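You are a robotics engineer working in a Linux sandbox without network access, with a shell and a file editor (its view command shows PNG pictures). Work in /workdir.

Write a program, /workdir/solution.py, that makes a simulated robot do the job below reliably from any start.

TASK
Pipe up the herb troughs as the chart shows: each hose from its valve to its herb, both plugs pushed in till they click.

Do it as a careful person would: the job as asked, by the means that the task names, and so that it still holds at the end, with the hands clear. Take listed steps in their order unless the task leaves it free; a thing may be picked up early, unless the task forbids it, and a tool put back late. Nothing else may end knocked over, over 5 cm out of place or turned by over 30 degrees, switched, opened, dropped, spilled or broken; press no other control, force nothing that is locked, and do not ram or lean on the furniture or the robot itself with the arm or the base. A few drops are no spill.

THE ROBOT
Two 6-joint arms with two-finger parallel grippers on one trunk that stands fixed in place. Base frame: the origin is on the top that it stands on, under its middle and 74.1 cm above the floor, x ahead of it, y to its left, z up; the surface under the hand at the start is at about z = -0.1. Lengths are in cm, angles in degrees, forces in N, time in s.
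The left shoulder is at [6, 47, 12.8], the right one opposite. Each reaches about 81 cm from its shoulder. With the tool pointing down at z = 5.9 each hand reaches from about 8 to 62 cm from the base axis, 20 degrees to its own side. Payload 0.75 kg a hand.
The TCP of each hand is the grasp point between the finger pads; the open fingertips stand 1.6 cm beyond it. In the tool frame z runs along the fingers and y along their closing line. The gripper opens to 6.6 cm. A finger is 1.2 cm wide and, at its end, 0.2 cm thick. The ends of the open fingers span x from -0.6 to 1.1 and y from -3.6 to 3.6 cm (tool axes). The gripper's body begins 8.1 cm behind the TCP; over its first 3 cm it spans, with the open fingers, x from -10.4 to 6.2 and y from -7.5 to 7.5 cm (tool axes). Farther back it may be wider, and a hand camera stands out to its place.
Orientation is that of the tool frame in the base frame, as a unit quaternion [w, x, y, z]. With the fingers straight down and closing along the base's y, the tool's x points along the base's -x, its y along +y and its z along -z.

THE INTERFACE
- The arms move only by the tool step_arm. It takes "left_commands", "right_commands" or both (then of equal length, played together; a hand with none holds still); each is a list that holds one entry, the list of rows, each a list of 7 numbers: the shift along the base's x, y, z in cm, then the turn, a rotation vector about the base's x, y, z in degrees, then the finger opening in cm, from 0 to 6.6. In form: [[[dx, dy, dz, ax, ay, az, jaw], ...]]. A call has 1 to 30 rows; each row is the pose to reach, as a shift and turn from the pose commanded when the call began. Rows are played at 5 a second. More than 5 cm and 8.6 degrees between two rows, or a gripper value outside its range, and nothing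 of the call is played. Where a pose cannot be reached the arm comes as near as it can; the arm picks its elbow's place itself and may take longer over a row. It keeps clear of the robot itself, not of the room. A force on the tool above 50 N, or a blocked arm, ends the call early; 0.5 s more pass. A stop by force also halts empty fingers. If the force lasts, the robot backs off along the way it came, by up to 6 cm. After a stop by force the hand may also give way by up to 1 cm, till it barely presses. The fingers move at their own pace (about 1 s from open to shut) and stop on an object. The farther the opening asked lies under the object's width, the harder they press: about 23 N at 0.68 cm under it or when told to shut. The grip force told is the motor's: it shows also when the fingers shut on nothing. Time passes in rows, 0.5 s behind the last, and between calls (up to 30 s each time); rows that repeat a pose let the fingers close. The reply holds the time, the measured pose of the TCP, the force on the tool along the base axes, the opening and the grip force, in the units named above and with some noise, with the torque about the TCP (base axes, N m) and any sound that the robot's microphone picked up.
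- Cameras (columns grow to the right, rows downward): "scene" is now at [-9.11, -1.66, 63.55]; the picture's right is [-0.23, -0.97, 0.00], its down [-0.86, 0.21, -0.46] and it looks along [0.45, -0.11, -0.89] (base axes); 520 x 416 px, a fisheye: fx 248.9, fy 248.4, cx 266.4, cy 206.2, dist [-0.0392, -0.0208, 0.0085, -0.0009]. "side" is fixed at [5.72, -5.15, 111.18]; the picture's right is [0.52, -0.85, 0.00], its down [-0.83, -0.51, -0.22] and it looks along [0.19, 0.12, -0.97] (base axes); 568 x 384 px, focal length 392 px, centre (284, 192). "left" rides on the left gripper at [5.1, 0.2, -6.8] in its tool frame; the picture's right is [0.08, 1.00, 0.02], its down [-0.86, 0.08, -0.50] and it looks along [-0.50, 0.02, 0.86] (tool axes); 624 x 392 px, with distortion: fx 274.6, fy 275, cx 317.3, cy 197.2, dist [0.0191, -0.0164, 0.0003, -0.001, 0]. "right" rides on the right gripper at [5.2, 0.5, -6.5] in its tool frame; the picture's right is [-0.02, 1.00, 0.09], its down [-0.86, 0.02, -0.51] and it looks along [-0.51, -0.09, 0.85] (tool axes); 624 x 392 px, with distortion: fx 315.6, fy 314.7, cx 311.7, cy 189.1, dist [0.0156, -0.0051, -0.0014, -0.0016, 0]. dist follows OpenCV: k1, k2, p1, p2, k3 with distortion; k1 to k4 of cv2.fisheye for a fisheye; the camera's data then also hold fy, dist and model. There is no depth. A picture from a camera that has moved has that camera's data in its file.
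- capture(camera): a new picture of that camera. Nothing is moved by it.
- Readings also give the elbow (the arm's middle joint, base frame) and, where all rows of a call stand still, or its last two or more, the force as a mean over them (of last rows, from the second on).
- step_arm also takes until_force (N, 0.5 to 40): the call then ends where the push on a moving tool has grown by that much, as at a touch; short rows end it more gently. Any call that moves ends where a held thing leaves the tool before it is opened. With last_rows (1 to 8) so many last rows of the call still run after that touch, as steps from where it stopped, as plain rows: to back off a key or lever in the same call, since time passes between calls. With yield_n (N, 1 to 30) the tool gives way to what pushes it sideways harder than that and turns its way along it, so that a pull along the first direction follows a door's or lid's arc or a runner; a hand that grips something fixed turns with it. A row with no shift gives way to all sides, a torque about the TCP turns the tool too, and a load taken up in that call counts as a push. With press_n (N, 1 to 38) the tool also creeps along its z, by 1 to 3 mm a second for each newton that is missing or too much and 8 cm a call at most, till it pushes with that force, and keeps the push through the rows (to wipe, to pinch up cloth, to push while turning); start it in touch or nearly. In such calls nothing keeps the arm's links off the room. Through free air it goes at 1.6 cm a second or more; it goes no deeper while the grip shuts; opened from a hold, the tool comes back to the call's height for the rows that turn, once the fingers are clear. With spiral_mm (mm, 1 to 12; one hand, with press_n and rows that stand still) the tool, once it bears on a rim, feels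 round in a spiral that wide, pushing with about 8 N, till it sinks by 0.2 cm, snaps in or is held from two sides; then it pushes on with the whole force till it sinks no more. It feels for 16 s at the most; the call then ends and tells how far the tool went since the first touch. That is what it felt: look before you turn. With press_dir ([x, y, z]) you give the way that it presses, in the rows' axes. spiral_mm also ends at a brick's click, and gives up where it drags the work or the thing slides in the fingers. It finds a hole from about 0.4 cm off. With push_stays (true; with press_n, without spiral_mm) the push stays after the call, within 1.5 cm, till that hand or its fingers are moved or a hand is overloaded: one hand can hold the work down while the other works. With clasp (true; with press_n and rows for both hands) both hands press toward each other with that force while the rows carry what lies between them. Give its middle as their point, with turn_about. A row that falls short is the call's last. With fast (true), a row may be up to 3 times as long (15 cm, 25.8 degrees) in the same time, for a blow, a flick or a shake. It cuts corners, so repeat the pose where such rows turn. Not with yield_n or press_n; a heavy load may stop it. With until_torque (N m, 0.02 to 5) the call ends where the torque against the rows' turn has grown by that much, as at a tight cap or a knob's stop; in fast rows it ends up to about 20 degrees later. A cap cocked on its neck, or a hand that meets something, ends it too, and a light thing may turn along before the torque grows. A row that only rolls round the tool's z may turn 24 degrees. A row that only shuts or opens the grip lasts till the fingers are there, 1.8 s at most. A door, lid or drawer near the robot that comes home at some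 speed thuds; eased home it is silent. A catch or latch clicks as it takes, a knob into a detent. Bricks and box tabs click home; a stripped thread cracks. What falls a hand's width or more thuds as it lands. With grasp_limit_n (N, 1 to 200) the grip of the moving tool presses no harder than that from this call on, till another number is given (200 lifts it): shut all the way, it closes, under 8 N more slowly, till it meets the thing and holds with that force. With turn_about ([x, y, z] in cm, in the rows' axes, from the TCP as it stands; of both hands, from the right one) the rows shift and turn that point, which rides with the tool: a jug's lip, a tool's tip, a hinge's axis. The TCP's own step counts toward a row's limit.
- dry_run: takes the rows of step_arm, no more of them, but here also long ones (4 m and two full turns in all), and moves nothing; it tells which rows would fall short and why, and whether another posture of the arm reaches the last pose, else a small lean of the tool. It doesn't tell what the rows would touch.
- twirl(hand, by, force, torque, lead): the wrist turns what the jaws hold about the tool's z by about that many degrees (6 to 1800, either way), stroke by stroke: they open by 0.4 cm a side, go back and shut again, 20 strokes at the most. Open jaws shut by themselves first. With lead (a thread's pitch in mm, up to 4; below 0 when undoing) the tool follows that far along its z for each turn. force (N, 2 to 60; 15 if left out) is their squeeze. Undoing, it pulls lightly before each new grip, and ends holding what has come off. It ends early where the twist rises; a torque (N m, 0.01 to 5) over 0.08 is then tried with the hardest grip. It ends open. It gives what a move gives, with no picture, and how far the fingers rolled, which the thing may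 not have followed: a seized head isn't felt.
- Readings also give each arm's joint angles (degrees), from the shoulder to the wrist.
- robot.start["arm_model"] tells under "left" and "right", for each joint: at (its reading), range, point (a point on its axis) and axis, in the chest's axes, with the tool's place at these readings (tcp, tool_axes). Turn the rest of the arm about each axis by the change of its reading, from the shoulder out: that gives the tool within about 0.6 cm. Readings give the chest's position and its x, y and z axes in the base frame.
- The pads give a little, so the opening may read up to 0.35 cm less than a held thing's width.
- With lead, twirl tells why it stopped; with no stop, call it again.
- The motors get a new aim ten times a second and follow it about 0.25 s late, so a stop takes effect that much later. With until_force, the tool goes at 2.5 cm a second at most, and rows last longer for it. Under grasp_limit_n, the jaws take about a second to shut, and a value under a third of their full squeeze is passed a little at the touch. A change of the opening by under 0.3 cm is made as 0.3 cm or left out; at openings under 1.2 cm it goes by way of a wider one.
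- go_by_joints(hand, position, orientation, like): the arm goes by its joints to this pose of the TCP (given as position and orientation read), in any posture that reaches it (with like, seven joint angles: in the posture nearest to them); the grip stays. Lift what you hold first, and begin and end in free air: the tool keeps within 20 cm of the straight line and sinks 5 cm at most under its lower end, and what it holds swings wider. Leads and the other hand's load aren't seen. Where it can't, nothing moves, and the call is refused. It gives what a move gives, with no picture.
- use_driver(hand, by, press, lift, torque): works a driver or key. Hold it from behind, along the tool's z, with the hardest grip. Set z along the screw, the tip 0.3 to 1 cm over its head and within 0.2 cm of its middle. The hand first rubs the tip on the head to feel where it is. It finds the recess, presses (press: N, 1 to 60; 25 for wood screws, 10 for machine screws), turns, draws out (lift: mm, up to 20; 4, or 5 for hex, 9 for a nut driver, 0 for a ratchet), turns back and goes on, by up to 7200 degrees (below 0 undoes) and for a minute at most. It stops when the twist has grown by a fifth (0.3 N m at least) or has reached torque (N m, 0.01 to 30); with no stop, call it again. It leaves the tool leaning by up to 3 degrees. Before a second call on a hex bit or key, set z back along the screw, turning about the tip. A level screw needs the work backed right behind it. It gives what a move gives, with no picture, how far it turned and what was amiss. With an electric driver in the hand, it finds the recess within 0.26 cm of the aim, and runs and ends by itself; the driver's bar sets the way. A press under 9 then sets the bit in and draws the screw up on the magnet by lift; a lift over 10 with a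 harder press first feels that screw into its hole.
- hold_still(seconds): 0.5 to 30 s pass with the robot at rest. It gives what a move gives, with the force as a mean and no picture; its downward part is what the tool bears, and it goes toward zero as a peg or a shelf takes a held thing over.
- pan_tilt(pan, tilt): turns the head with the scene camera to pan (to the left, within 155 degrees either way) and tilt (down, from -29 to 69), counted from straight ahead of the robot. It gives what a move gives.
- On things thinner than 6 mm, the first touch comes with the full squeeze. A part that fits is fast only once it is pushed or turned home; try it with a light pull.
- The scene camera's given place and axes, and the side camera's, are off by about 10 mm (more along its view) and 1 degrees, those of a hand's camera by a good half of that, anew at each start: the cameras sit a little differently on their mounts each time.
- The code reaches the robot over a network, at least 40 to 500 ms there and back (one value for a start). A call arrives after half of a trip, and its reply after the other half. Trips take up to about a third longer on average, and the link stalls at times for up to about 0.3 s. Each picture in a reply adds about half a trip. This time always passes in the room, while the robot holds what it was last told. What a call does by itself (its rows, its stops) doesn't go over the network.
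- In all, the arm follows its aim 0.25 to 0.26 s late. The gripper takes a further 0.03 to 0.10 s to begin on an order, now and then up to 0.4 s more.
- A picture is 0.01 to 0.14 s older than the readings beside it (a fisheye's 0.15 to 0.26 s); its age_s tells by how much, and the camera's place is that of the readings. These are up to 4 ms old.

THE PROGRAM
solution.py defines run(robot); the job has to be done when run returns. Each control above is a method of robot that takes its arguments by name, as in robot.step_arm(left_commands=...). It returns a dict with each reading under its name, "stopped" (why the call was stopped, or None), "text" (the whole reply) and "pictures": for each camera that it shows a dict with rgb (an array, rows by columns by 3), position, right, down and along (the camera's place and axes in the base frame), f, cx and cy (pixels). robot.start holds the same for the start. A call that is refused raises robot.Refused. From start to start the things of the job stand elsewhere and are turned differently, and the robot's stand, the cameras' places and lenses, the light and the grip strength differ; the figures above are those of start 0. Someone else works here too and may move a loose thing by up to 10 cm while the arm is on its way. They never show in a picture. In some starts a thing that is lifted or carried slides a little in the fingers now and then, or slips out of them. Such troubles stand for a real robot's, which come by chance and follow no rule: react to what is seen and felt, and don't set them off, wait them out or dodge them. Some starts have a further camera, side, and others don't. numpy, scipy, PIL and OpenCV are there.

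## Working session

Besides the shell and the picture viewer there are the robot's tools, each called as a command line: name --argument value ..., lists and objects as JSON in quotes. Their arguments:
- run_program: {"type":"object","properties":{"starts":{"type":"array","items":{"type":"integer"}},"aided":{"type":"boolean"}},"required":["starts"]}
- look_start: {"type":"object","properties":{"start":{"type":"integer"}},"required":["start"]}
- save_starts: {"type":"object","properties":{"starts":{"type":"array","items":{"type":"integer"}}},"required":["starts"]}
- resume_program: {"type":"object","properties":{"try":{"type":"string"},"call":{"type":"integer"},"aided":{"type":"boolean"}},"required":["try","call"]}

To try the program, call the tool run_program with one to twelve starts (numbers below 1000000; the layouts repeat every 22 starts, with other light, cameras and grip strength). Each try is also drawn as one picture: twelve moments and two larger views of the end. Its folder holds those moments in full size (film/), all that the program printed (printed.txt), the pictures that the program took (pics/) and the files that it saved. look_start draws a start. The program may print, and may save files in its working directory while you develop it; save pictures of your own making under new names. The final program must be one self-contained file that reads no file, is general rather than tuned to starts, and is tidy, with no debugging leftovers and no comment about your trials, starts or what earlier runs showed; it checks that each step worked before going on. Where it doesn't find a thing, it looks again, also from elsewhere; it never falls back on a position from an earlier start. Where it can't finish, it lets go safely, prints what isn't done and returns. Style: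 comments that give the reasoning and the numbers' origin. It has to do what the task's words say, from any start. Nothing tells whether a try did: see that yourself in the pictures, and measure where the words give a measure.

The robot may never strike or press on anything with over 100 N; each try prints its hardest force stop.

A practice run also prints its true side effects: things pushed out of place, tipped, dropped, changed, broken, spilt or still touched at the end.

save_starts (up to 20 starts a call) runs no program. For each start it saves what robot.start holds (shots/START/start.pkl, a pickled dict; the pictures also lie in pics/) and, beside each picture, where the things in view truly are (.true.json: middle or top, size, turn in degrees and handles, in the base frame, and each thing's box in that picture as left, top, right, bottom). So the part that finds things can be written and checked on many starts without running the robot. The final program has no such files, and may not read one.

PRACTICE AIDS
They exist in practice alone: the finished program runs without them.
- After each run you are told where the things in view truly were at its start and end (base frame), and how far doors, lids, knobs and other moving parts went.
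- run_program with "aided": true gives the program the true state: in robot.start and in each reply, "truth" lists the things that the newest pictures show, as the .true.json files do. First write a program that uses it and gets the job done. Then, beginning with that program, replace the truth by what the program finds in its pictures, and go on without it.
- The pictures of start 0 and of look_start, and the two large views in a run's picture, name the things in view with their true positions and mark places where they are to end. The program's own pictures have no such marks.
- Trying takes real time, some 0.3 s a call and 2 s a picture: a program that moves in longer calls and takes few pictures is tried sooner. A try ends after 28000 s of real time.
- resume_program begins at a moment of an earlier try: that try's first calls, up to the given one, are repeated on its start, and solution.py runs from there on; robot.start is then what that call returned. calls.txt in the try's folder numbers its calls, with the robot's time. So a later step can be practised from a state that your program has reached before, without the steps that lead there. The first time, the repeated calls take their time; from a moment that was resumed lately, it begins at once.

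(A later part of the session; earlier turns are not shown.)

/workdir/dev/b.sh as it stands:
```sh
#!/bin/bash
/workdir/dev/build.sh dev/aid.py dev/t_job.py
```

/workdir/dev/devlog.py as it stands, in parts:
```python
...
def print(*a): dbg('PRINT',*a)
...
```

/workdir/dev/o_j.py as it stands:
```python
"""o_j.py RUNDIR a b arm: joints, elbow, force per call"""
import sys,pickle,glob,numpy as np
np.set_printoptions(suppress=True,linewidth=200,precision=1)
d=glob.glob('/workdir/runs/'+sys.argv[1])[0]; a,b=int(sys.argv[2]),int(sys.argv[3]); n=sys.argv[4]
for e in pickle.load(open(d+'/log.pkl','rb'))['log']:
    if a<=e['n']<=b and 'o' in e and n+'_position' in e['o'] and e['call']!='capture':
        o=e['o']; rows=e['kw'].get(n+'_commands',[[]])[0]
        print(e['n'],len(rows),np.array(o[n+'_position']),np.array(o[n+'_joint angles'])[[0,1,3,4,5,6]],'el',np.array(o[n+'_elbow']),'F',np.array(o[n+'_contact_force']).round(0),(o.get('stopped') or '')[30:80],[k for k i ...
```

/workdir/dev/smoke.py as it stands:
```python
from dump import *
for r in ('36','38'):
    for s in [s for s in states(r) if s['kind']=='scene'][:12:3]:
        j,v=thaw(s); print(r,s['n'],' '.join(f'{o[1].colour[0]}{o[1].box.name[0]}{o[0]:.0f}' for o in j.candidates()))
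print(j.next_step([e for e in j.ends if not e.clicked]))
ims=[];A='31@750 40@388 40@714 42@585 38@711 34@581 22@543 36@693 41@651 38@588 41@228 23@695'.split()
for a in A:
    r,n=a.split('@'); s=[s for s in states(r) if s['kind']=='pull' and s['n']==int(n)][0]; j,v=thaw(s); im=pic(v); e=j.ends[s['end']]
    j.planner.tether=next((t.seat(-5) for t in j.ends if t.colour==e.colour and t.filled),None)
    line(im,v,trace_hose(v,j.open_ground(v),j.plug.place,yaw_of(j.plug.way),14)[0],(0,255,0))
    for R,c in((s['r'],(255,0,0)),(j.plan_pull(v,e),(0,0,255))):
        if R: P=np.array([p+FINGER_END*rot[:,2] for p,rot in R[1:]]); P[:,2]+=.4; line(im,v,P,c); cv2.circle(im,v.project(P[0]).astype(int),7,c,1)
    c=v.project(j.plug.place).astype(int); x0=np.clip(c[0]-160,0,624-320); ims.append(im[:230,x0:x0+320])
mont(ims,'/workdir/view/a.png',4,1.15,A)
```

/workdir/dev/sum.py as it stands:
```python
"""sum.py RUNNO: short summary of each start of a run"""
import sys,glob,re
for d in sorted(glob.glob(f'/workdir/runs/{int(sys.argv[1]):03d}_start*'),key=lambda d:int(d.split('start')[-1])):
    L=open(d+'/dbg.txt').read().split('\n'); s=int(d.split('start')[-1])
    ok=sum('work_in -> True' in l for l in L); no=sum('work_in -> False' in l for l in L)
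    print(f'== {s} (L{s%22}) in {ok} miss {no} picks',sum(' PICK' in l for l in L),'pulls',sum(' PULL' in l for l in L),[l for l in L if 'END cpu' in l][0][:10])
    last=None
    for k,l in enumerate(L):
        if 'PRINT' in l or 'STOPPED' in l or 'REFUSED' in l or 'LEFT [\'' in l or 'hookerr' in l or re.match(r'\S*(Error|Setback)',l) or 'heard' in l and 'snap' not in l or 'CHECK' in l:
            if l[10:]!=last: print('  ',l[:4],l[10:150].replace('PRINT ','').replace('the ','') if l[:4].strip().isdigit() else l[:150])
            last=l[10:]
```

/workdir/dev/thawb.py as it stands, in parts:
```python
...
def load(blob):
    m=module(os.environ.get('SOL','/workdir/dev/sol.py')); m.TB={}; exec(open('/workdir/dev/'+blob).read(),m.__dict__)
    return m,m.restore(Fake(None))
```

```bash
cd /workdir; cat dev/devlog.py; sed -n 1,75p dev/t_job.py | cut -c1-220; cat dev/smoke2.py
```

```text
# ---- dev logging
import pickle as _pk, time as _tm, traceback as _tb
np.set_printoptions(suppress=True,linewidth=200,precision=2)
LOG=[]; DBG=[]
def dbg(*a): DBG.append(f'{SPY.n:4d} {SPY.t:5.0f} '+' '.join(f'{x:.2f}' if isinstance(x,(float,np.floating)) else str(x) for x in a))
class Spy:
    def __init__(s,r):
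        s.r=r; s.start=r.start; s.Refused=r.Refused; s.truth=r.start.get('truth',[]); s.n=0; s.t=0; s.pic=0
    def __getattr__(s,k):
        def f(**kw):
            s.n+=1
            if s.n>1450: raise RuntimeError('call cap')
            try: o=getattr(s.r,k)(**kw)
            except s.Refused as e:
                LOG.append(dict(n=s.n,call=k,kw=kw,refused=str(e))); dbg('REFUSED',k,e); raise
            s.truth=o.get('truth',s.truth); s.t=o.get('time',s.t)
            keep={a:b for a,b in o.items() if a not in('text','pictures')}
            if k=='capture':
                s.pic+=1; keep['pic']=s.pic; keep['pictures']={c:{a:b for a,b in p.items() if a!='rgb'} for c,p in o['pictures'].items()}
            if o.get('stopped'): dbg('STOPPED',o['stopped'])
            if o.get('heard'): dbg('   heard',o['heard'])
            LOG.append(dict(n=s.n,call=k,kw=kw,o=keep)); return o
        return f
_print=print
def print(*a): dbg('PRINT',*a)
_run=globals().get('run')
def run(robot):
    global SPY
    SPY=Spy(robot); t0=_tm.process_time()
    try: test(SPY)
    except Exception: dbg(_tb.format_exc()); _print('EXC')
    dbg('END cpu',_tm.process_time()-t0,'pics',SPY.pic)
    if not getattr(robot,'replay',0)==1:
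        _pk.dump(dict(start=dict(robot.start),log=LOG),open('log.pkl','wb')); open('dbg.txt','w').write('\n'.join(DBG)+'\n'); _print(' '*3000)


# ---- dev hooks
OV=None
def hook(cls,name,before=None,after=None):
    f=getattr(cls,name)
    def g(*a,**k):
        if before: before(*a,**k)
        r=f(*a,**k)
        if after:
            try: after(r,*a,**k)
            except Exception as e: dbg('hookerr',name,repr(e))
        return r
    setattr(cls,name,g)
def perr(P):
    if not t_plugs(P.colour): return ''
    at,ax=P.frame(); tp,td=t_near(P.colour,at); ax=square_up(ax)
    return f'err {(at-tp)@ax} yaw {wrap(yaw_of(ax[:,0])-yaw_of(td)):.0f} pitch {pitch_of(ax[:,0]):.0f}/{pitch_of(td):.0f}'
def berr(b):
    t_boxes(); k=b.name[0]
    if k not in TB: return ''
    return f'err {np.r_[b.frame()[0]-TB[k]["c"],b.yaw-TB[k]["yaw"]]} size {b.belief.size:.3f}/{TB[k]["s"]:.3f}'
def a_accept(r,fit,*a,**k):
    th=fit.thing; name=getattr(th,'name',type(th).__name__)
    extra=perr(th) if isinstance(th,Plug) else berr(th) if isinstance(th,Box) else ''
    if isinstance(th,Plug) and th.arm: extra=f'held {th.belief.x[th.pose]} '+extra
    dbg('      fit',f'p{SPY.pic}',name,'ok' if r else 'NO',f'{fit.met:.2f}/{fit.seen:.0f} z{norm(fit.z):.1f}',extra)
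    if OV: OV(fit)
hook(Fit,'accept',after=a_accept)
hook(Job,'grip',before=lambda j,arm,t,*a,**k:dbg('PICK',arm.name,j.plug.colour,j.belief.x[j.plug.pose],*a,t,*(['CHECK skew',k['skew']] if k.get('skew') else [])),after=lambda r,j,arm,*a,**k:dbg('  gripped',arm.opening,j.
hook(Job,'connect',before=lambda j,arm,e:dbg(' CONNECT',e,e.y,np.array(j.approach(arm,e,j.plug.tilt))))
hook(Job,'reseat',before=lambda j,e:dbg(' CONNECT',e,e.y,'CHECK reseat'))
hook(Job,'draw_box',before=lambda j,a,e,r:dbg('CHECK draw_box',e,e.box.way_back),after=lambda r,j,a,e,ro:dbg('CHECK drawn',e.box.way_back,berr(e.box)))
hook(Job,'shift',before=lambda j,b,a,*g:dbg('CHECK shift',b.aside,b.way_back,a.name,*g),after=lambda r,j,b,*a:dbg('CHECK shifted',b.way_back,berr(b)))
hook(Arm,'tow',after=lambda r,a,poses,**k:r or dbg(' TUG',a.pose()[0],'short',float(norm(a.pose()[0]-poses[-1][0]))))
hook(Job,'work_in',before=lambda j,arm,e,ro:dbg('  work_in roll',ro),after=lambda r,j,arm,e,ro:dbg('  work_in ->',r if e.clicked or not r else 'Stuck'))
hook(Job,'twist',before=lambda j,arm,box,pose,angles,push,down=0:dbg('    twist',int(angles),f'd{down:.1f}',float(push)))
hook(Job,'lay_down',before=lambda *a,**k:dbg(' LAY DOWN'))
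hook(Job,'way_in',after=lambda r,j,v:dbg(' WAY',j.plug.colour,f'p{SPY.pic}',np.array(r)))
hook(Job,'plan_pull',after=lambda r,j,v,e:dbg(' PULL',f'p{SPY.pic}',e,r and (r[0].name,r[1][0],r[2][0])))
hook(Arm,'set_jaw',after=lambda r,a,jaw:jaw==0 and dbg('   shut',a.opening))
hook(Job,'search',before=lambda j,e:dbg('CHECK search',e))
hook(Job,'fetch',before=lambda j,e,p,a:dbg('FETCH',e,p))
hook(Job,'measure_depth',after=lambda r,j,e:dbg('DEPTH' if r is not None and r>.7 else 'CHECK depth',e,r))
hook(Job,'survey',before=lambda j,arm,b:dbg('SURVEY',arm.name,b.name))
hook(Job,'prepare',after=lambda r,j:dbg('ENDS' if [e.y for e in j.ends]==[7.62,3.81,0,-3.81,-7.62,-4.28,7.59,4.28,0,-7.59] else 'CHECK ENDS',[(e.colour[0],e.box.name[0],e.y) for e in j.ends]))
hook(Job,'candidates',after=lambda r,j:dbg('CANDS',f'p{SPY.pic}',' '.join(f'{o[1].colour[0]}{o[1].box.name[0]}({o[2][0]:.0f},{o[2][1]:.0f},{o[3]:.0f})' for o in r)))
def a_sight(r,j,arm,end,*a,**k):
    s=''; t_boxes(); key=end.box.name[0]
    if key in TB and t_plugs(j.plug.colour):
        tp,td=t_near(j.plug.colour,j.plug.frame()[0]); so,yaw=t_socket(key,end.y)
        fresh=any(t['name'][0]==key and t['name'] in NOM for t in SPY.truth)
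        s=f'true {(tp+td*TIP*TB[key]["s"]-so)@turn([0,0,yaw])} yaw {wrap(yaw_of(td)-yaw):.0f} pitch {pitch_of(td):.0f}'+('' if fresh else ' (stale)')
    dbg('    sight',r[1],'' if r[0] else 'unseen',s)
hook(Job,'sight_socket',after=a_sight)
def a_move(r,arm,p,rot,*a,**k):
    at,ax=arm.pose(); q=arm.chain.solve(p,rot,arm.q)
    if norm(at-p)>MOVE_TOL and k.get('push') is None: dbg('     moveerr',arm.name[0],at-p,'dq',arm.q-q,'q',arm.q.round(0))
MOVE_TOL=float(__import__('os').environ.get('MOVE_TOL',0.6))
hook(Arm,'move',after=a_move)
def test(robot): return _run(robot)
"""smoke2.py RUNDIR lastpic: lenient replay of the current hooks build, to catch exceptions"""
from replay import *
class Lenient(Replay):
    def __getattr__(s,k):
        f=Replay.__getattr__(s,k)
        def g(**kw):
            if k=='capture':
                while s.k<len(s.log) and not (s.log[s.k]['call']==k and kw['camera'] in s.log[s.k].get('o',{}).get('pictures',{})): s.k+=1
            elif s.k<len(s.log) and s.log[s.k]['call']!=k: return s.prev
            o=f(**kw)
            if k!='capture': s.prev=o
            return o
        return g
m=module('/workdir/solution.py')
try: m.run(Lenient(rundir(sys.argv[1]),int(sys.argv[2])))
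except Done: pass
open('/workdir/view/dbg.txt','w').write('\n'.join(m.DBG)+'\n')
```

```bash
cd /workdir; rm -rf dev/parts_055; cp -r parts dev/parts_055; dev/b.sh; cp solution.py /tmp/keep.py; sed -i "s/s.truth=r.start.get('truth',\[\])/s.truth=[]/; s/s.truth=o.get('truth',s.truth); //" solution.py; cd dev; python3 smoke2.py 048_start81 60; grep -c -E "Traceback|hookerr" ../view/dbg.txt; tail -5 ../view/dbg.txt; timeout 400 python3 smoke.py | tail -3; cp /tmp/keep.py ../solution.py
```

```text
0
 195   388 CANDS p54 yl(33,-6,-40) bv(36,19,10) bs(35,29,0) ol(37,-30,50) rv(25,23,30) ov(34,-30,20) rs(21,34,30) wv(32,-8,10) wl(34,-15,30)
 195   388 FETCH the yellow plug at the long trough [32.58 -6.15  0.3 ]
 197   392       fit p55 Plug ok 0.97/69 z0.6 
 197   392  WAY yellow p55 [0.   0.   2.25 0.  ]
 197   392 PICK right yellow [ 33.15  -6.27   0.79 -33.65   2.33] 0.00 0 28
38 339 rs36 ov36 ol38 wl63 wv76
38 507 ov26 wl49
(<sol.End object at 0x7f746d7ae960>, array([ 31.94, -27.28,   0.36]), <sol.Arm object at 0x7f746d7bb6b0>)
```

run_program --starts '[132,133,134,142,143,144,146,147,148,150,152,153]'

```text
start 132: the program ran to its end; ended at 1947 s after 1060 calls; force stops 0; side effects: none; picture: runs/055_start132/film.png
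truly, at the start (base frame, cm): drip hose with red plugs middle [32.0, 39.9, 0.2]; red hose plug middle [41.0, 48.1, 0.6], turned -73.0 degrees; red hose plug middle [44.1, 41.6, 0.6], turned -50.0 degrees; drip hose with blue plugs middle [12.9, 17.9, 0.2]; blue hose plug middle [25.2, 15.7, 0.6], turned -122.0 degrees; blue hose plug middle [19.5, 6.4, 0.6], turned -144.0 degrees; drip hose with yellow plugs middle [24.1, -12.9, 0.2]; yellow hose plug middle [34.0, -6.0, 0.6], turned -76.0 degrees; yellow hose plug middle [36.7, -13.4, 0.6], turned -77.0 degrees; drip hose with white plugs middle [18.5, -4.2, 0.2]; white hose plug middle [31.3, -4.2, 0.7], turned -101.0 degrees; white hose plug middle [28.4, -6.3, 0.6], turned -75.0 degrees; drip hose with orange plugs middle [18.0, -26.6, 0.2]; orange hose plug middle [32.3, -25.1, 0.6], turned -123.0 degrees; orange hose plug middle [23.2, -39.8, 0.6], turned -120.0 degrees; short herb trough middle [42.9, 21.0, 6.1], turned -151.0 degrees
truly, at the end (base frame, cm): drip hose with red plugs middle [31.5, 16.7, 3.7]; red hose plug middle [43.1, 7.6, 4.4], turned -108.0 degrees; red hose plug middle [36.4, 24.1, 4.4], turned -149.0 degrees; drip hose with blue plugs middle [35.0, 17.5, 2.0]; blue hose plug middle [43.9, 28.1, 4.4], turned -149.0 degrees; drip hose with yellow plugs middle [32.0, -9.7, 2.5]; yellow hose plug middle [42.0, 3.9, 4.4], turned -104.0 degrees; yellow hose plug middle [39.3, -23.5, 4.4], turned -66.0 degrees; drip hose with white plugs middle [32.7, -18.6, 2.1]; white hose plug middle [40.0, -3.4, 4.4], turned -103.0 degrees; white hose plug middle [42.3, -30.3, 4.4], turned -68.0 degrees; drip hose with orange plugs middle [34.6, -23.0, 2.9]; orange hose plug middle [38.9, -7.0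, 4.4], turned -103.0 degrees; orange hose plug middle [45.3, -37.2, 4.4], turned -68.0 degrees; long herb trough middle [47.7, -28.0, 6.4], turned -66.0 degrees; short herb trough middle [43.0, 21.0, 6.1], turned -151.0 degrees

start 133: the program ran to its end; ended at 71 s after 43 calls; force stops 0; side effects: none; picture: runs/055_start133/film.png
truly, at the start (base frame, cm): drip hose with red plugs middle [28.0, 37.4, 0.0]; red hose plug middle [35.2, 47.6, 0.4], turned -59.0 degrees; red hose plug middle [38.7, 41.8, 0.4], turned -36.0 degrees; drip hose with blue plugs middle [17.1, 3.8, 0.2]; blue hose plug middle [21.5, 16.2, 0.4], turned -51.0 degrees; blue hose plug middle [30.7, 4.0, 0.6], turned -86.0 degrees; drip hose with yellow plugs middle [29.7, 3.2, 0.2]; yellow hose plug middle [40.8, 9.7, 0.4], turned -83.0 degrees; yellow hose plug middle [42.0, -0.6, 0.4], turned -84.0 degrees; drip hose with white plugs middle [27.6, 0.0, 0.3]; white hose plug middle [40.1, 4.8, 0.4], turned -102.0 degrees; white hose plug middle [38.5, -5.5, 0.4], turned -99.0 degrees; drip hose with orange plugs middle [28.0, -32.3, 0.0]; orange hose plug middle [36.5, -20.8, 0.4], turned -66.0 degrees; orange hose plug middle [41.6, -40.1, 0.4], turned -102.0 degrees; short herb trough middle [45.4, 28.5, 5.9], turned -86.0 degrees
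truly, at the end (base frame, cm): drip hose with red plugs middle [28.0, 37.4, 0.0]; red hose plug middle [35.2, 47.6, 0.4], turned -59.0 degrees; red hose plug middle [38.7, 41.8, 0.4], turned -36.0 degrees; drip hose with blue plugs middle [17.1, 3.8, 0.2]; blue hose plug middle [21.5, 16.2, 0.4], turned -51.0 degrees; blue hose plug middle [30.7, 4.0, 0.6], turned -86.0 degrees; drip hose with yellow plugs middle [29.7, 3.2, 0.2]; yellow hose plug middle [40.8, 9.7, 0.4], turned -83.0 degrees; yellow hose plug middle [42.0, -0.6, 0.4], turned -84.0 degrees; drip hose with white plugs middle [27.6, 0.0, 0.3]; white hose plug middle [40.1, 4.8, 0.4], turned -102.0 degrees; white hose plug middle [38.5, -5.5, 0.4], turned -99.0 degrees; drip hose with orange plugs middle [28.0, -32.3, 0.0]; orange hose plug middle [41.6, -40.1, 0.4], turned -102.0 degrees; short herb trough middle [45.4, 28.5, 5.9], turned -86.0 degrees

start 134: the program ran to its end; ended at 1364 s after 711 calls; force stops 0; side effects: none; picture: runs/055_start134/film.png
truly, at the start (base frame, cm): drip hose with red plugs middle [15.0, 21.9, -0.2]; red hose plug middle [26.4, 28.2, 0.0], turned -84.0 degrees; red hose plug middle [27.1, 15.9, 0.1], turned -99.0 degrees; drip hose with blue plugs middle [26.5, 14.4, -0.3]; blue hose plug middle [36.8, 18.5, 0.0], turned -91.0 degrees; blue hose plug middle [39.1, 14.4, 0.0], turned -69.0 degrees; drip hose with yellow plugs middle [23.2, 3.3, -0.3]; yellow hose plug middle [35.9, 5.2, 0.0], turned -107.0 degrees; yellow hose plug middle [33.4, -4.7, 0.0], turned -105.0 degrees; drip hose with white plugs middle [27.8, -24.6, -0.2]; white hose plug middle [33.0, -11.9, 0.0], turned -48.0 degrees; white hose plug middle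 [42.9, -26.9, 0.0], turned -71.0 degrees; drip hose with orange plugs middle [25.5, -38.7, -0.3]; orange hose plug middle [32.2, -25.9, 0.0], turned -54.0 degrees; orange hose plug middle [39.4, -41.0, 0.0], turned -71.0 degrees; short herb trough middle [53.7, 23.7, 5.7], turned -82.0 degrees
truly, at the end (base frame, cm): drip hose with red plugs middle [36.6, 12.5, 1.7]; red hose plug middle [48.2, 18.4, 3.9], turned -81.0 degrees; red hose plug middle [47.9, 8.1, 3.9], turned -90.0 degrees; drip hose with blue plugs middle [37.6, 13.1, 1.6]; blue hose plug middle [47.0, 27.0, 3.9], turned -80.0 degrees; blue hose plug middle [47.9, 0.4, 3.9], turned -92.0 degrees; drip hose with yellow plugs middle [37.1, -7.4, 1.9]; yellow hose plug middle [47.9, 4.2, 3.9], turned -88.0 degrees; yellow hose plug middle [47.3, -20.2, 3.9], turned -101.0 degrees; drip hose with white plugs middle [36.5, -14.2, 1.6]; white hose plug middle [47.9, -3.6, 3.9], turned -89.0 degrees; white hose plug middle [45.7, -27.7, 3.9], turned -103.0 degrees; drip hose with orange plugs middle [36.5, -20.3, 1.6]; orange hose plug middle [47.9, -7.5, 3.9], turned -88.0 degrees; orange hose plug middle [44.2, -35.3, 3.9], turned -104.0 degrees; long herb trough middle [51.7, -29.0, 6.0], turned -101.0 degrees

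start 142: the program ran to its end; ended at 1324 s after 728 calls; force stops 0; side effects: none; picture: runs/055_start142/film.png
truly, at the start (base frame, cm): drip hose with red plugs middle [20.1, 17.4, -0.5]; red hose plug middle [25.6, 29.3, -0.3], turned -43.0 degrees; red hose plug middle [32.8, 19.9, -0.2], turned -45.0 degrees; drip hose with blue plugs middle [27.7, 18.0, -0.6]; blue hose plug middle [40.4, 25.2, -0.3], turned -84.0 degrees; blue hose plug middle [37.8, 8.1, -0.3], turned -107.0 degrees; drip hose with yellow plugs middle [30.5, 0.7, -0.5]; yellow hose plug middle [42.2, 7.0, -0.3], turned -86.0 degrees; yellow hose plug middle [42.2, -4.2, -0.3], turned -85.0 degrees; drip hose with white plugs middle [18.3, -3.0, -0.6]; white hose plug middle [29.5, 0.0, -0.3], turned -107.0 degrees; white hose plug middle [30.2, -8.5, -0.3], turned -111.0 degrees; drip hose with orange plugs middle [26.9, -24.2, -0.6]; orange hose plug middle [39.9, -17.1, -0.3], turned -88.0 degrees; orange hose plug middle [35.4, -37.3, -0.3], turned -125.0 degrees; long herb trough middle [51.8, -26.5, 5.6], turned -67.0 degrees
truly, at the end (base frame, cm): drip hose with red plugs middle [37.5, 16.2, 1.4]; red hose plug middle [47.7, 21.1, 3.6], turned -98.0 degrees; red hose plug middle [49.9, 9.3, 3.6], turned -93.0 degrees; drip hose with blue plugs middle [39.9, 15.9, 1.4]; blue hose plug middle [48.9, 29.6, 3.6], turned -96.0 degrees; blue hose plug middle [49.5, 1.7, 3.6], turned -95.0 degrees; drip hose with yellow plugs middle [37.8, -8.3, 1.1]; yellow hose plug middle [49.7, 5.4, 3.6], turned -90.0 degrees; yellow hose plug middle [43.2, -21.7, 3.6], turned -69.0 degrees; drip hose with white plugs middle [38.5, -16.0, 1.9]; white hose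 plug middle [49.3, -2.2, 3.6], turned -91.0 degrees; white hose plug middle [46.2, -28.8, 3.6], turned -68.0 degrees; drip hose with orange plugs middle [40.7, -21.7, 1.6]; orange hose plug middle [49.2, -6.1, 3.6], turned -90.0 degrees; orange hose plug middle [49.1, -35.8, 3.6], turned -70.0 degrees; long herb trough middle [51.8, -26.5, 5.6], turned -67.0 degrees

start 143: the program ran to its end; ended at 1240 s after 685 calls; force stops 0; side effects: none; picture: runs/055_start143/film.png
truly, at the start (base frame, cm): drip hose with red plugs middle [26.6, 37.5, -0.3]; red hose plug middle [40.3, 40.6, -0.1], turned -96.0 degrees; red hose plug middle [35.4, 31.6, 0.0], turned -93.0 degrees; drip hose with blue plugs middle [28.0, 25.9, -0.3]; blue hose plug middle [40.2, 23.5, -0.1], turned -127.0 degrees; blue hose plug middle [34.9, 14.5, -0.1], turned -126.0 degrees; drip hose with yellow plugs middle [25.3, -6.2, -0.5]; yellow hose plug middle [37.2, -1.2, -0.1], turned -91.0 degrees; yellow hose plug middle [37.0, -11.6, -0.1], turned -91.0 degrees; drip hose with white plugs middle [21.5, -3.0, -0.3]; white hose plug middle [33.6, 2.6, -0.1], turned -89.0 degrees; white hose plug middle [33.0, -8.4, -0.1], turned -88.0 degrees; drip hose with orange plugs middle [18.7, -23.2, -0.5]; orange hose plug middle [32.0, -19.9, -0.1], turned -97.0 degrees; orange hose plug middle [28.1, -32.5, -0.1], turned -110.0 degrees; short herb trough middle [50.5, 27.2, 5.7], turned -89.0 degrees
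truly, at the end (base frame, cm): drip hose with red plugs middle [34.8, 17.1, 1.5]; red hose plug middle [44.5, 22.7, 3.8], turned -89.0 degrees; red hose plug middle [47.2, 11.7, 3.8], turned -112.0 degrees; drip hose with blue plugs middle [34.3, 19.0, 1.5]; blue hose plug middle [44.3, 31.4, 3.8], turned -87.0 degrees; blue hose plug middle [44.1, 4.6, 3.8], turned -115.0 degrees; drip hose with yellow plugs middle [38.7, -8.2, 3.2]; yellow hose plug middle [45.6, 8.1, 3.9], turned -112.0 degrees; yellow hose plug middle [45.1, -23.0, 3.8], turned -39.0 degrees; drip hose with white plugs middle [40.6, -15.0, 2.1]; white hose plug middle [42.6, 0.9, 3.8], turned -111.0 degrees; white hose plug middle [51.3, -27.7, 3.8], turned -40.0 degrees; drip hose with orange plugs middle [44.2, -19.5, 4.3]; orange hose plug middle [41.0, -2.8, 3.9], turned -110.0 degrees; orange hose plug middle [57.4, -32.5, 3.9], turned -40.0 degrees; short herb trough middle [50.6, 27.2, 5.7], turned -89.0 degrees

start 144: the program ran to its end; ended at 1470 s after 768 calls; force stops 0; side effects: none; picture: runs/055_start144/film.png
truly, at the start (base frame, cm): drip hose with red plugs middle [27.3, 43.0, -0.5]; red hose plug middle [39.5, 41.3, -0.1], turned -128.0 degrees; red hose plug middle [35.5, 32.9, -0.1], turned -117.0 degrees; drip hose with blue plugs middle [21.5, 15.5, -0.5]; blue hose plug middle [33.4, 19.8, -0.1], turned -93.0 degrees; blue hose plug middle [33.3, 9.4, -0.1], turned -96.0 degrees; drip hose with yellow plugs middle [20.3, -8.5, -0.1]; yellow hose plug middle [27.5, 2.4, -0.1], turned -51.0 degrees; yellow hose plug middle [31.2, -6.6, 0.2], turned -74.0 degrees; drip hose with white plugs middle [19.5, -17.1, -0.4]; white hose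 plug middle [31.9, -13.3, -0.1], turned -97.0 degrees; white hose plug middle [30.6, -23.8, -0.1], turned -97.0 degrees; drip hose with orange plugs middle [18.1, -25.8, -0.4]; orange hose plug middle [29.5, -20.5, -0.1], turned -90.0 degrees; orange hose plug middle [30.2, -28.9, -0.1], turned -76.0 degrees; short herb trough middle [49.6, 25.2, 5.7], turned -84.0 degrees
truly, at the end (base frame, cm): drip hose with red plugs middle [37.2, 7.5, 2.6]; red hose plug middle [43.8, 20.0, 3.8], turned -82.0 degrees; red hose plug middle [44.4, 5.5, 3.8], turned -89.0 degrees; drip hose with blue plugs middle [35.0, 12.7, 2.2]; blue hose plug middle [42.9, 28.8, 3.8], turned -82.0 degrees; blue hose plug middle [44.6, -2.3, 3.8], turned -91.0 degrees; drip hose with yellow plugs middle [32.1, -11.9, 1.4]; yellow hose plug middle [44.5, 1.5, 3.8], turned -86.0 degrees; yellow hose plug middle [37.6, -24.9, 3.8], turned -82.0 degrees; drip hose with white plugs middle [32.4, -19.1, 1.4]; white hose plug middle [44.7, -6.4, 3.8], turned -87.0 degrees; white hose plug middle [38.9, -32.7, 3.8], turned -82.0 degrees; drip hose with orange plugs middle [33.9, -25.2, 1.7]; orange hose plug middle [44.8, -10.3, 3.8], turned -86.0 degrees; orange hose plug middle [40.3, -40.4, 3.8], turned -82.0 degrees; long herb trough middle [45.1, -31.6, 5.9], turned -80.0 degrees

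start 146: the program ran to its end; ended at 1476 s after 807 calls; force stops 0; side effects: none; picture: runs/055_start146/film.png
truly, at the start (base frame, cm): drip hose with red plugs middle [18.5, 21.7, 0.2]; red hose plug middle [29.6, 26.9, 0.6], turned -91.0 degrees; red hose plug middle [30.8, 15.8, 0.6], turned -96.0 degrees; drip hose with blue plugs middle [20.2, 4.8, 0.3]; blue hose plug middle [30.1, 11.7, 0.6], turned -80.0 degrees; blue hose plug middle [33.0, 4.0, 0.6], turned -72.0 degrees; drip hose with yellow plugs middle [23.2, -0.3, 0.2]; yellow hose plug middle [34.4, 5.9, 0.6], turned -85.0 degrees; yellow hose plug middle [35.3, -4.5, 0.6], turned -85.0 degrees; drip hose with white plugs middle [24.7, -19.5, 0.2]; white hose plug middle [35.9, -11.5, 0.6], turned -71.0 degrees; white hose plug middle [35.6, -20.3, 0.6], turned -64.0 degrees; drip hose with orange plugs middle [18.5, -24.8, 0.3]; orange hose plug middle [26.4, -16.6, 0.6], turned -79.0 degrees; orange hose plug middle [32.5, -25.2, 0.6], turned -72.0 degrees; short herb trough middle [52.0, 25.4, 6.1], turned -73.0 degrees
truly, at the end (base frame, cm): drip hose with red plugs middle [34.7, 14.0, 2.2]; red hose plug middle [47.6, 19.6, 4.4], turned -74.0 degrees; red hose plug middle [44.3, 6.3, 4.3], turned -100.0 degrees; drip hose with blue plugs middle [34.4, 13.5, 2.4]; blue hose plug middle [45.0, 27.6, 4.4], turned -71.0 degrees; blue hose plug middle [42.9, -1.0, 4.3], turned -103.0 degrees; drip hose with yellow plugs middle [33.6, -10.0, 2.5]; yellow hose plug middle [43.5, 2.6, 4.4], turned -99.0 degrees; yellow hose plug middle [43.0, -23.4, 4.4], turned -82.0 degrees; drip hose with white plugs middle [33.8, -19.0, 2.0]; white hose plug middle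 [42.0, -4.8, 4.4], turned -100.0 degrees; white hose plug middle [44.5, -30.8, 4.4], turned -82.0 degrees; drip hose with orange plugs middle [35.0, -24.0, 2.8]; orange hose plug middle [41.3, -8.5, 4.4], turned -99.0 degrees; orange hose plug middle [45.8, -38.3, 4.4], turned -82.0 degrees; long herb trough middle [50.3, -29.8, 6.4], turned -80.0 degrees

start 147: the program ran to its end; ended at 1910 s after 930 calls; force stops 0; side effects: none; picture: runs/055_start147/film.png
truly, at the start (base frame, cm): drip hose with red plugs middle [12.7, 23.4, 0.3]; red hose plug middle [20.6, 34.5, 0.5], turned -56.0 degrees; red hose plug middle [25.4, 23.3, 0.6], turned -65.0 degrees; drip hose with blue plugs middle [23.2, 23.7, 0.2]; blue hose plug middle [34.3, 30.1, 0.5], turned -84.0 degrees; blue hose plug middle [35.4, 19.8, 0.5], turned -84.0 degrees; drip hose with yellow plugs middle [23.8, 11.6, 0.2]; yellow hose plug middle [36.7, 12.1, 0.5], turned -113.0 degrees; yellow hose plug middle [33.4, 4.7, 0.5], turned -97.0 degrees; drip hose with white plugs middle [21.5, -14.2, 0.2]; white hose plug middle [31.0, -5.2, 0.5], turned -69.0 degrees; white hose plug middle [33.6, -14.2, 0.5], turned -64.0 degrees; drip hose with orange plugs middle [26.9, -36.7, 0.2]; orange hose plug middle [33.6, -28.6, 0.5], turned -65.0 degrees; orange hose plug middle [37.4, -29.6, 0.5], turned -39.0 degrees; long herb trough middle [47.8, -20.2, 6.2], turned -59.0 degrees
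truly, at the end (base frame, cm): drip hose with red plugs middle [36.0, 11.1, 2.3]; red hose plug middle [47.5, 22.1, 4.3], turned -39.0 degrees; red hose plug middle [41.9, 12.5, 4.2], turned -60.0 degrees; drip hose with blue plugs middle [34.2, 10.9, 2.3]; blue hose plug middle [40.9, 27.1, 4.2], turned -37.0 degrees; blue hose plug middle [45.3, 6.0, 4.2], turned -63.0 degrees; drip hose with yellow plugs middle [32.4, -4.5, 2.0]; yellow hose plug middle [43.6, 9.2, 4.3], turned -63.0 degrees; yellow hose plug middle [39.1, -16.9, 4.3], turned -59.0 degrees; drip hose with white plugs middle [35.9, -12.3, 2.0]; white hose plug middle [47.1, 2.6, 4.2], turned -61.0 degrees; white hose plug middle [42.9, -23.2, 4.2], turned -61.0 degrees; drip hose with orange plugs middle [39.3, -17.4, 2.0]; orange hose plug middle [48.8, -0.7, 4.2], turned -61.0 degrees; orange hose plug middle [46.7, -29.6, 4.3], turned -61.0 degrees; short herb trough middle [47.8, 29.3, 6.0], turned -37.0 degrees

start 148: the program ran to its end; ended at 1636 s after 780 calls; force stops 0; side effects: none; picture: runs/055_start148/film.png
truly, at the start (base frame, cm): drip hose with red plugs middle [13.7, 22.2, 0.0]; red hose plug middle [23.8, 31.0, 0.3], turned -84.0 degrees; red hose plug middle [26.3, 16.2, 0.4], turned -75.0 degrees; drip hose with blue plugs middle [23.3, 20.5, -0.1]; blue hose plug middle [37.6, 22.0, 0.3], turned -106.0 degrees; blue hose plug middle [29.9, 8.8, 0.3], turned -122.0 degrees; drip hose with yellow plugs middle [21.7, -7.1, -0.1]; yellow hose plug middle [34.2, -4.2, 0.3], turned -101.0 degrees; yellow hose plug middle [32.3, -14.4, 0.3], turned -101.0 degrees; drip hose with white plugs middle [22.9, -21.7, 0.5]; white hose plug middle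 [28.7, -8.9, 0.4], turned -50.0 degrees; white hose plug middle [36.9, -22.6, 0.3], turned -67.0 degrees; drip hose with orange plugs middle [19.3, -27.9, 0.0]; orange hose plug middle [29.9, -29.8, 0.3], turned -116.0 degrees; orange hose plug middle [30.7, -31.9, 0.3], turned -92.0 degrees; valve block middle [47.5, -3.0, 4.3], turned -88.0 degrees
truly, at the end (base frame, cm): drip hose with red plugs middle [31.4, 13.0, 2.0]; red hose plug middle [43.8, 20.1, 4.1], turned -88.0 degrees; red hose plug middle [41.4, 4.3, 4.1], turned -87.0 degrees; drip hose with blue plugs middle [34.2, 12.6, 2.5]; blue hose plug middle [43.4, 28.5, 4.1], turned -85.0 degrees; blue hose plug middle [41.7, -3.2, 4.1], turned -90.0 degrees; drip hose with yellow plugs middle [29.7, -10.7, 1.7]; yellow hose plug middle [41.6, 0.5, 4.1], turned -87.0 degrees; yellow hose plug middle [38.8, -22.0, 4.1], turned -91.0 degrees; drip hose with white plugs middle [30.1, -17.5, 2.7]; white hose plug middle [41.8, -7.0, 4.1], turned -92.0 degrees; white hose plug middle [38.9, -29.5, 4.1], turned 89.0 degrees; drip hose with orange plugs middle [30.8, -23.5, 1.9]; orange hose plug middle [42.1, -10.9, 4.1], turned -85.0 degrees; orange hose plug middle [39.1, -37.0, 4.1], turned -91.0 degrees; long herb trough middle [44.9, -29.4, 6.1], turned -89.0 degrees

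start 150: the program ran to its end; ended at 1363 s after 748 calls; force stops 0; side effects: none; picture: runs/055_start150/film.png
truly, at the start (base frame, cm): drip hose with red plugs middle [26.0, 20.9, 0.2]; red hose plug middle [34.4, 32.1, 0.4], turned -61.0 degrees; red hose plug middle [39.7, 16.3, 0.4], turned -91.0 degrees; drip hose with blue plugs middle [18.6, 13.3, 0.0]; blue hose plug middle [28.1, 22.3, 0.4], turned -72.0 degrees; blue hose plug middle [30.2, 13.9, 0.4], turned -46.0 degrees; drip hose with yellow plugs middle [24.1, -6.4, 0.0]; yellow hose plug middle [31.1, 4.7, 0.4], turned -60.0 degrees; yellow hose plug middle [38.6, -8.8, 0.4], turned -81.0 degrees; drip hose with white plugs middle [21.8, -19.0, 0.0]; white hose plug middle [31.2, -11.1, 0.4], turned -76.0 degrees; white hose plug middle [34.4, -18.5, 0.4], turned -64.0 degrees; drip hose with orange plugs middle [29.0, -28.4, 0.2]; orange hose plug middle [40.7, -24.0, 0.4], turned -97.0 degrees; orange hose plug middle [40.6, -36.2, 0.4], turned -105.0 degrees; valve block middle [48.8, 2.8, 4.4], turned -86.0 degrees
truly, at the end (base frame, cm): drip hose with red plugs middle [31.0, 15.4, 2.0]; red hose plug middle [42.1, 24.2, 4.3], turned -69.0 degrees; drip hose with blue plugs middle [31.8, 15.7, 2.4]; blue hose plug middle [39.0, 32.2, 4.3], turned -67.0 degrees; blue hose plug middle [42.8, 2.3, 4.2], turned -86.0 degrees; drip hose with yellow plugs middle [35.0, -3.7, 4.1]; yellow hose plug middle [42.5, 6.2, 4.2], turned -86.0 degrees; yellow hose plug middle [47.0, -16.3, 4.3], turned -95.0 degrees; drip hose with white plugs middle [34.2, -13.5, 2.0]; white hose plug middle [43.0, -1.6, 4.2], turned -84.0 degrees; white hose plug middle [46.4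, -24.0, 4.3], turned -94.0 degrees; drip hose with orange plugs middle [36.2, -18.4, 6.1]; orange hose plug middle [43.3, -5.4, 4.2], turned -86.0 degrees; orange hose plug middle [45.8, -31.6, 4.3], turned -97.0 degrees; short herb trough middle [46.2, 30.5, 6.1], turned -69.0 degrees; long herb trough middle [52.5, -24.5, 6.3], turned -95.0 degrees

start 152: the program ran to its end; ended at 1752 s after 900 calls; force stops 0; side effects: none; picture: runs/055_start152/film.png
truly, at the start (base frame, cm): drip hose with red plugs middle [20.5, 19.0, -0.4]; red hose plug middle [29.2, 29.4, 0.0], turned -63.0 degrees; red hose plug middle [33.2, 18.9, 0.0], turned -66.0 degrees; drip hose with blue plugs middle [18.1, -4.9, -0.2]; blue hose plug middle [25.4, 5.4, 0.0], turned -65.0 degrees; blue hose plug middle [31.9, -4.8, 0.0], turned -65.0 degrees; drip hose with yellow plugs middle [23.5, -3.9, -0.4]; yellow hose plug middle [37.0, -0.6, 0.0], turned -91.0 degrees; yellow hose plug middle [33.3, -10.1, 0.0], turned -83.0 degrees; drip hose with white plugs middle [21.3, -25.1, -0.4]; white hose plug middle [28.0, -15.8, 0.0], turned -55.0 degrees; white hose plug middle [34.4, -21.5, 0.0], turned -58.0 degrees; drip hose with orange plugs middle [26.9, -36.3, -0.4]; orange hose plug middle [37.5, -35.3, 0.0], turned -112.0 degrees; orange hose plug middle [39.5, -39.6, 0.0], turned -87.0 degrees; valve block middle [47.4, 1.0, 4.2], turned -82.0 degrees
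truly, at the end (base frame, cm): drip hose with red plugs middle [31.9, 16.1, 1.7]; red hose plug middle [45.7, 21.8, 4.0], turned -95.0 degrees; red hose plug middle [40.3, 8.0, 4.0], turned -83.0 degrees; drip hose with blue plugs middle [35.6, 15.8, 2.5]; blue hose plug middle [46.6, 30.5, 4.0], turned -93.0 degrees; blue hose plug middle [41.5, 0.2, 4.0], turned -84.0 degrees; drip hose with yellow plugs middle [31.8, -11.3, 1.4]; yellow hose plug middle [41.0, 4.0, 4.0], turned -80.0 degrees; yellow hose plug middle [40.3, -25.8, 4.0], turned -78.0 degrees; drip hose with white plugs middle [33.2, -19.6, 2.3]; white hose plug middle [42.1, -3.9, 4.0], turned -80.0 degrees; white hose plug middle [42.2, -33.5, 4.0], turned -77.0 degrees; drip hose with orange plugs middle [35.6, -25.5, 2.9]; orange hose plug middle [42.8, -7.8, 4.0], turned -79.0 degrees; orange hose plug middle [44.0, -41.2, 4.0], turned -78.0 degrees; long herb trough middle [48.2, -32.1, 6.1], turned -76.0 degrees

start 153: the program ran to its end; ended at 1617 s after 810 calls; force stops 0; side effects: none; picture: runs/055_start153/film.png
truly, at the start (base frame, cm): drip hose with red plugs middle [24.0, 20.1, -0.6]; red hose plug middle [31.2, 30.6, -0.2], turned -55.0 degrees; red hose plug middle [37.3, 20.7, -0.2], turned -66.0 degrees; drip hose with blue plugs middle [21.3, 2.0, -0.4]; blue hose plug middle [27.8, 12.9, -0.2], turned -62.0 degrees; blue hose plug middle [36.1, -0.4, -0.2], turned -84.0 degrees; drip hose with yellow plugs middle [32.4, 2.2, -0.6]; yellow hose plug middle [46.3, 3.8, -0.2], turned -102.0 degrees; yellow hose plug middle [41.3, -4.9, -0.2], turned -99.0 degrees; drip hose with white plugs middle [27.7, -15.7, -0.6]; white hose plug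 middle [33.2, -5.4, -0.2], turned -51.0 degrees; white hose plug middle [41.6, -13.4, -0.2], turned -67.0 degrees; drip hose with orange plugs middle [21.4, -28.9, -0.6]; orange hose plug middle [34.0, -22.7, -0.2], turned -88.0 degrees; orange hose plug middle [32.1, -35.6, -0.2], turned -90.0 degrees; short herb trough middle [57.3, 25.8, 5.2], turned -120.0 degrees
truly, at the end (base frame, cm): drip hose with red plugs middle [41.4, 14.2, 1.2]; red hose plug middle [50.2, 25.1, 3.5], turned -119.0 degrees; red hose plug middle [51.6, 3.9, 3.5], turned -67.0 degrees; drip hose with blue plugs middle [49.6, 14.8, 4.0]; blue hose plug middle [54.4, 32.3, 3.6], turned -120.0 degrees; blue hose plug middle [54.9, -2.8, 3.5], turned -67.0 degrees; drip hose with yellow plugs middle [39.3, -9.6, 1.1]; yellow hose plug middle [53.3, 0.5, 3.4], turned -66.0 degrees; yellow hose plug middle [45.4, -21.5, 3.5], turned -97.0 degrees; drip hose with white plugs middle [44.0, -13.7, 1.6]; white hose plug middle [56.5, -6.2, 3.5], turned -64.0 degrees; white hose plug middle [53.2, -14.4, -0.2], turned -66.0 degrees; drip hose with orange plugs middle [42.4, -21.6, 2.8]; orange hose plug middle [44.0, -36.3, 3.5], turned -98.0 degrees; long herb trough middle [50.5, -29.5, 5.4], turned -95.0 degrees; short herb trough middle [57.3, 25.8, 5.2], turned -121.0 degrees
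```

```bash
cd /workdir; python3 dev/sum.py 055 | grep -v "CHECK draw" | cut -c1-200
```

```text
== 132 (L0) in 11 miss 1 picks 13 pulls 4 1060  1947
    613  yellow plug at long trough: socket cannot be reached with this grip
    628   CONNECT white plug at long trough 0.00 CHECK reseat
    681  CHECK shift [0. 0. 0.] [  2.72   1.48 -15.  ] right -1.00 5
    707  CHECK shifted [ 0.48 -0.42 -1.44] 
   1060  All hoses are connected.
== 133 (L1) in 0 miss 0 picks 0 pulls 0   43    71
      8  Interrupted: a pose is out of right arm's reach
     43  Not done: all plugs
== 134 (L2) in 10 miss 0 picks 10 pulls 0  711  1364
    711  All hoses are connected.
== 142 (L10) in 10 miss 0 picks 11 pulls 2  728  1324
    175  yellow plug at valve block: fingers do not get round plug
    728  All hoses are connected.
== 143 (L11) in 10 miss 0 picks 10 pulls 0  685  1240
    685  All hoses are connected.
== 144 (L12) in 10 miss 0 picks 10 pulls 2  768  1469
    768  All hoses are connected.
== 146 (L14) in 10 miss 0 picks 11 pulls 4  807  1476
    665  red plug at valve block: fingers do not get round plug
    807  All hoses are connected.
== 147 (L15) in 10 miss 0 picks 10 pulls 2  930  1910
     48  CHECK shift [  0.   -3.5 -17. ] [  0.   -3.5 -17. ] left 1.00 25
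     75  CHECK shifted [-0.85 -2.09 -6.49] 
    930  All hoses are connected.
== 148 (L16) in 10 miss 0 picks 10 pulls 2  780  1635
    780  All hoses are connected.
== 150 (L18) in 10 miss 0 picks 10 pulls 2  748  1363
    748  All hoses are connected.
== 152 (L20) in 10 miss 0 picks 11 pulls 3  900  1752
    784  white plug at long trough: another hose has got between fingers
    900  All hoses are connected.
== 153 (L21) in 9 miss 0 picks 10 pulls 7  810  1616
    428  white plug at long trough: plug cannot be taken as it lies
    664  blue plug at short trough: plug's hose is caught
    766  white plug at long trough: plug cannot be taken as it lies
    810  Not done: white plug at long trough
```

```bash
cd /workdir; cat runs/055_start133/dbg.txt | cut -c1-200 | head -30; python3 - <<'E'
import pickle,numpy as np
np.set_printoptions(suppress=True,precision=1,linewidth=200)
import glob
for d in sorted(glob.glob('/workdir/runs/055_start*')):
    s=pickle.load(open(d+'/log.pkl','rb'))['start']
    print(d[-3:],[ (s[n+'_position'],s[n+'_joint angles']) for n in('left','right')])
print(s['arm_model']['right']['range'],s['arm_model']['right']['at'])
E
python3 dev/o_j.py 055_start133 7 43 right | head -20
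```

```text
   1     3      moveerr l [-0.05 -0.06  0.67] dq [ 0.12 -0.49 -0.79  0.05  0.28  0.3 ] q [ 22. -22. 101.  -4.  90.  22.]
   3     5      moveerr l [ 0.19  0.05 -0.71] dq [-0.16  0.87  0.61 -0.08 -0.32 -0.13] q [ 16.  -5.  89.   4. 112.  17.]
   4     5       fit p1 Fingers ok 0.97/114 z1.8 
   7     9       fit p2 Fingers ok 0.93/110 z0.3 
   8    11 PRINT Interrupted: a pose is out of the right arm's reach
  13    18       fit p3 Fingers ok 0.96/114 z0.3 
  16    21       fit p4 Fingers ok 0.92/110 z0.2 
  17    23 PRINT Interrupted: a pose is out of the right arm's reach
  22    30       fit p5 Fingers ok 0.94/114 z0.3 
  25    33       fit p6 Fingers ok 0.91/110 z0.1 
  26    36 PRINT Interrupted: a pose is out of the right arm's reach
  43    71 PRINT Not done: all plugs
  43    71 END cpu 13.62 pics 6
132 [([31.41, 16.46, 23.84], [50.3, 8.0, 0.0, 78.0, -0.1, 94.8, 50.2]), ([31.74, -15.78, 23.78], [50.5, 9.6, 0.0, 75.9, 0.0, 95.4, 50.4])]
133 [([35.67, 21.93, 23.59], [40.2, 6.3, 0.0, 80.7, 0.0, 93.9, 40.2]), ([35.11, -5.14, 23.49], [55.2, 38.3, 0.0, 30.5, 0.0, 112.0, 55.1])]
134 [([31.9, 15.48, 24.36], [50.6, 10.3, 0.0, 73.9, 0.0, 96.6, 50.6]), ([32.76, -13.51, 24.32], [51.3, 14.7, 0.0, 67.7, 0.2, 98.3, 51.1])]
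142 [([30.24, 18.58, 30.18], [49.5, 5.3, 0.0, 69.2, 0.0, 106.3, 49.5]), ([32.34, -14.46, 26.93], [51.0, 13.6, 0.0, 64.1, 0.0, 103.1, 50.9])]
143 [([31.17, 16.92, 24.36], [50.1, 7.0, 0.0, 78.2, 0.0, 95.5, 50.0]), ([33.13, -12.51, 24.31], [51.8, 17.1, 0.0, 64.2, 0.1, 99.5, 51.7])]
144 [([32.99, 13.04, 27.2], [51.5, 17.3, 0.0, 58.2, 0.0, 105.2, 51.5]), ([27.02, -10.62, 28.85], [60.1, 15.1, 0.0, 58.3, -0.1, 107.4, 60.0])]
146 [([31.7, 15.84, 23.81], [50.5, 9.3, 0.0, 76.2, -0.1, 95.2, 50.4]), ([27.16, -10.23, 27.9], [60.2, 15.3, 0.0, 59.8, -0.2, 105.5, 60.2])]
147 [([31.03, 17.23, 23.7], [50.0, 6.4, 0.0, 80.4, 0.0, 94.1, 50.0]), ([33.76, -10.67, 23.65], [52.6, 21.3, 0.0, 59.1, 0.1, 100.5, 52.5])]
148 [([27.42, 9.57, 27.95], [60.2, 17.2, 0.0, 56.9, 0.0, 106.7, 60.2]), ([27.66, -8.85, 27.7], [60.5, 18.9, 0.0, 54.8, 0.0, 107.1, 60.3])]
150 [([32.3, 14.58, 24.64], [51.0, 12.4, 0.0, 70.3, 0.0, 98.1, 50.9]), ([32.01, -15.25, 24.6], [50.6, 10.8, 0.0, 72.6, 0.3, 97.3, 50.5])]
152 [([33.87, 10.55, 24.46], [52.6, 22.0, 0.0, 56.4, 0.0, 102.5, 52.4]), ([31.31, -16.64, 28.48], [50.2, 9.0, 0.0, 67.6, 0.0, 104.0, 50.0])]
153 [([31.84, 15.62, 22.94], [50.5, 9.7, 0.0, 77.4, 0.0, 93.7, 50.4]), ([27.14, -10.4, 28.49], [60.0, 15.4, 0.0, 58.5, 0.0, 106.8, 59.9])]
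[[-175.0, 175.0], [-104.0, 70.0], [0.0, 0.0], [2.0, 178.0], [-175.0, 175.0], [-105.0, 126.0], [-175.0, 175.0]] [59.98, 15.38, 0.0, 58.52, 0.04, 106.79, 59.85]
8 0 [35.1 -5.1 23.5] [ 55.2  38.3  30.5   0.2 112.   55.1] el [ 19.3 -27.9  32.6] F [3. 6. 4.]  []
9 0 [35.1 -5.1 23.5] [ 55.2  38.3  30.5   0.2 112.   55.1] el [ 19.3 -27.9  32.6] F [3. 5. 4.]  []
10 0 [35.1 -5.1 23.5] [ 55.2  38.3  30.5   0.2 112.   55.1] el [ 19.3 -27.9  32.6] F [4. 6. 4.]  []
11 0 [35.1 -5.1 23.5] [ 55.2  38.3  30.5   0.2 112.   55.1] el [ 19.3 -27.9  32.6] F [3. 6. 3.]  []
12 0 [35.1 -5.1 23.5] [ 55.2  38.3  30.5   0.2 112.   55.1] el [ 19.3 -27.9  32.6] F [3. 6. 4.]  []
14 0 [35.1 -5.1 23.5] [ 55.2  38.3  30.5   0.2 112.   55.1] el [ 19.3 -27.9  32.6] F [4. 4. 2.]  []
15 0 [35.1 -5.1 23.5] [ 55.2  38.3  30.5   0.2 112.   55.1] el [ 19.3 -27.9  32.6] F [3. 5. 3.]  []
17 0 [35.1 -5.1 23.5] [ 55.2  38.3  30.5   0.2 112.   55.1] el [ 19.3 -27.9  32.6] F [3. 4. 3.]  []
18 0 [35.1 -5.1 23.5] [ 55.2  38.3  30.5   0.2 112.   55.1] el [ 19.3 -27.9  32.6] F [2. 6. 4.]  []
19 0 [35.1 -5.1 23.5] [ 55.2  38.3  30.5   0.2 112.   55.1] el [ 19.3 -27.9  32.6] F [3. 5. 4.]  []
20 0 [35.1 -5.1 23.5] [ 55.2  38.3  30.5   0.2 112.   55.1] el [ 19.3 -27.9  32.6] F [4. 4. 2.]  []
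21 0 [35.1 -5.1 23.5] [ 55.2  38.3  30.5   0.2 112.   55.1] el [ 19.3 -27.9  32.6] F [3. 6. 3.]  []
23 0 [35.1 -5.1 23.5] [ 55.2  38.3  30.5   0.2 112.   55.1] el [ 19.3 -27.9  32.6] F [3. 5. 3.]  []
24 0 [35.1 -5.1 23.5] [ 55.2  38.3  30.5   0.2 112.   55.1] el [ 19.3 -27.9  32.6] F [3. 4. 4.]  []
26 0 [35.1 -5.1 23.5] [ 55.2  38.3  30.5   0.2 112.   55.1] el [ 19.3 -27.9  32.6] F [3. 5. 3.]  []
27 4 [35.1 -5.1 23.5] [ 55.2  38.3  30.5   0.1 112.   55.1] el [ 19.3 -27.9  32.6] F [6. 8. 5.]  []
28 4 [36.2 -3.4 26.5] [ 55.3  36.6  28.1   0.  105.8  55.2] el [ 18.9 -28.4  33.3] F [13. 17.  9.]  []
29 4 [37.2 -1.8 29.9] [ 55.3  35.6  24.3   0.1 100.5  55.2] el [ 18.7 -28.6  33.7] F [-0. -2. -4.]  []
30 4 [37.8 -1.  35.5] [55.3 34.8 17.1  0.2 96.9 55.2] el [ 18.5 -28.9  34. ] F [3. 5. 4.]  []
31 4 [38.3 -0.2 39.5] [55.3 34.1 13.3  0.2 91.9 55.3] el [ 18.4 -29.1  34.3] F [ 2.  4. -1.]  []
```

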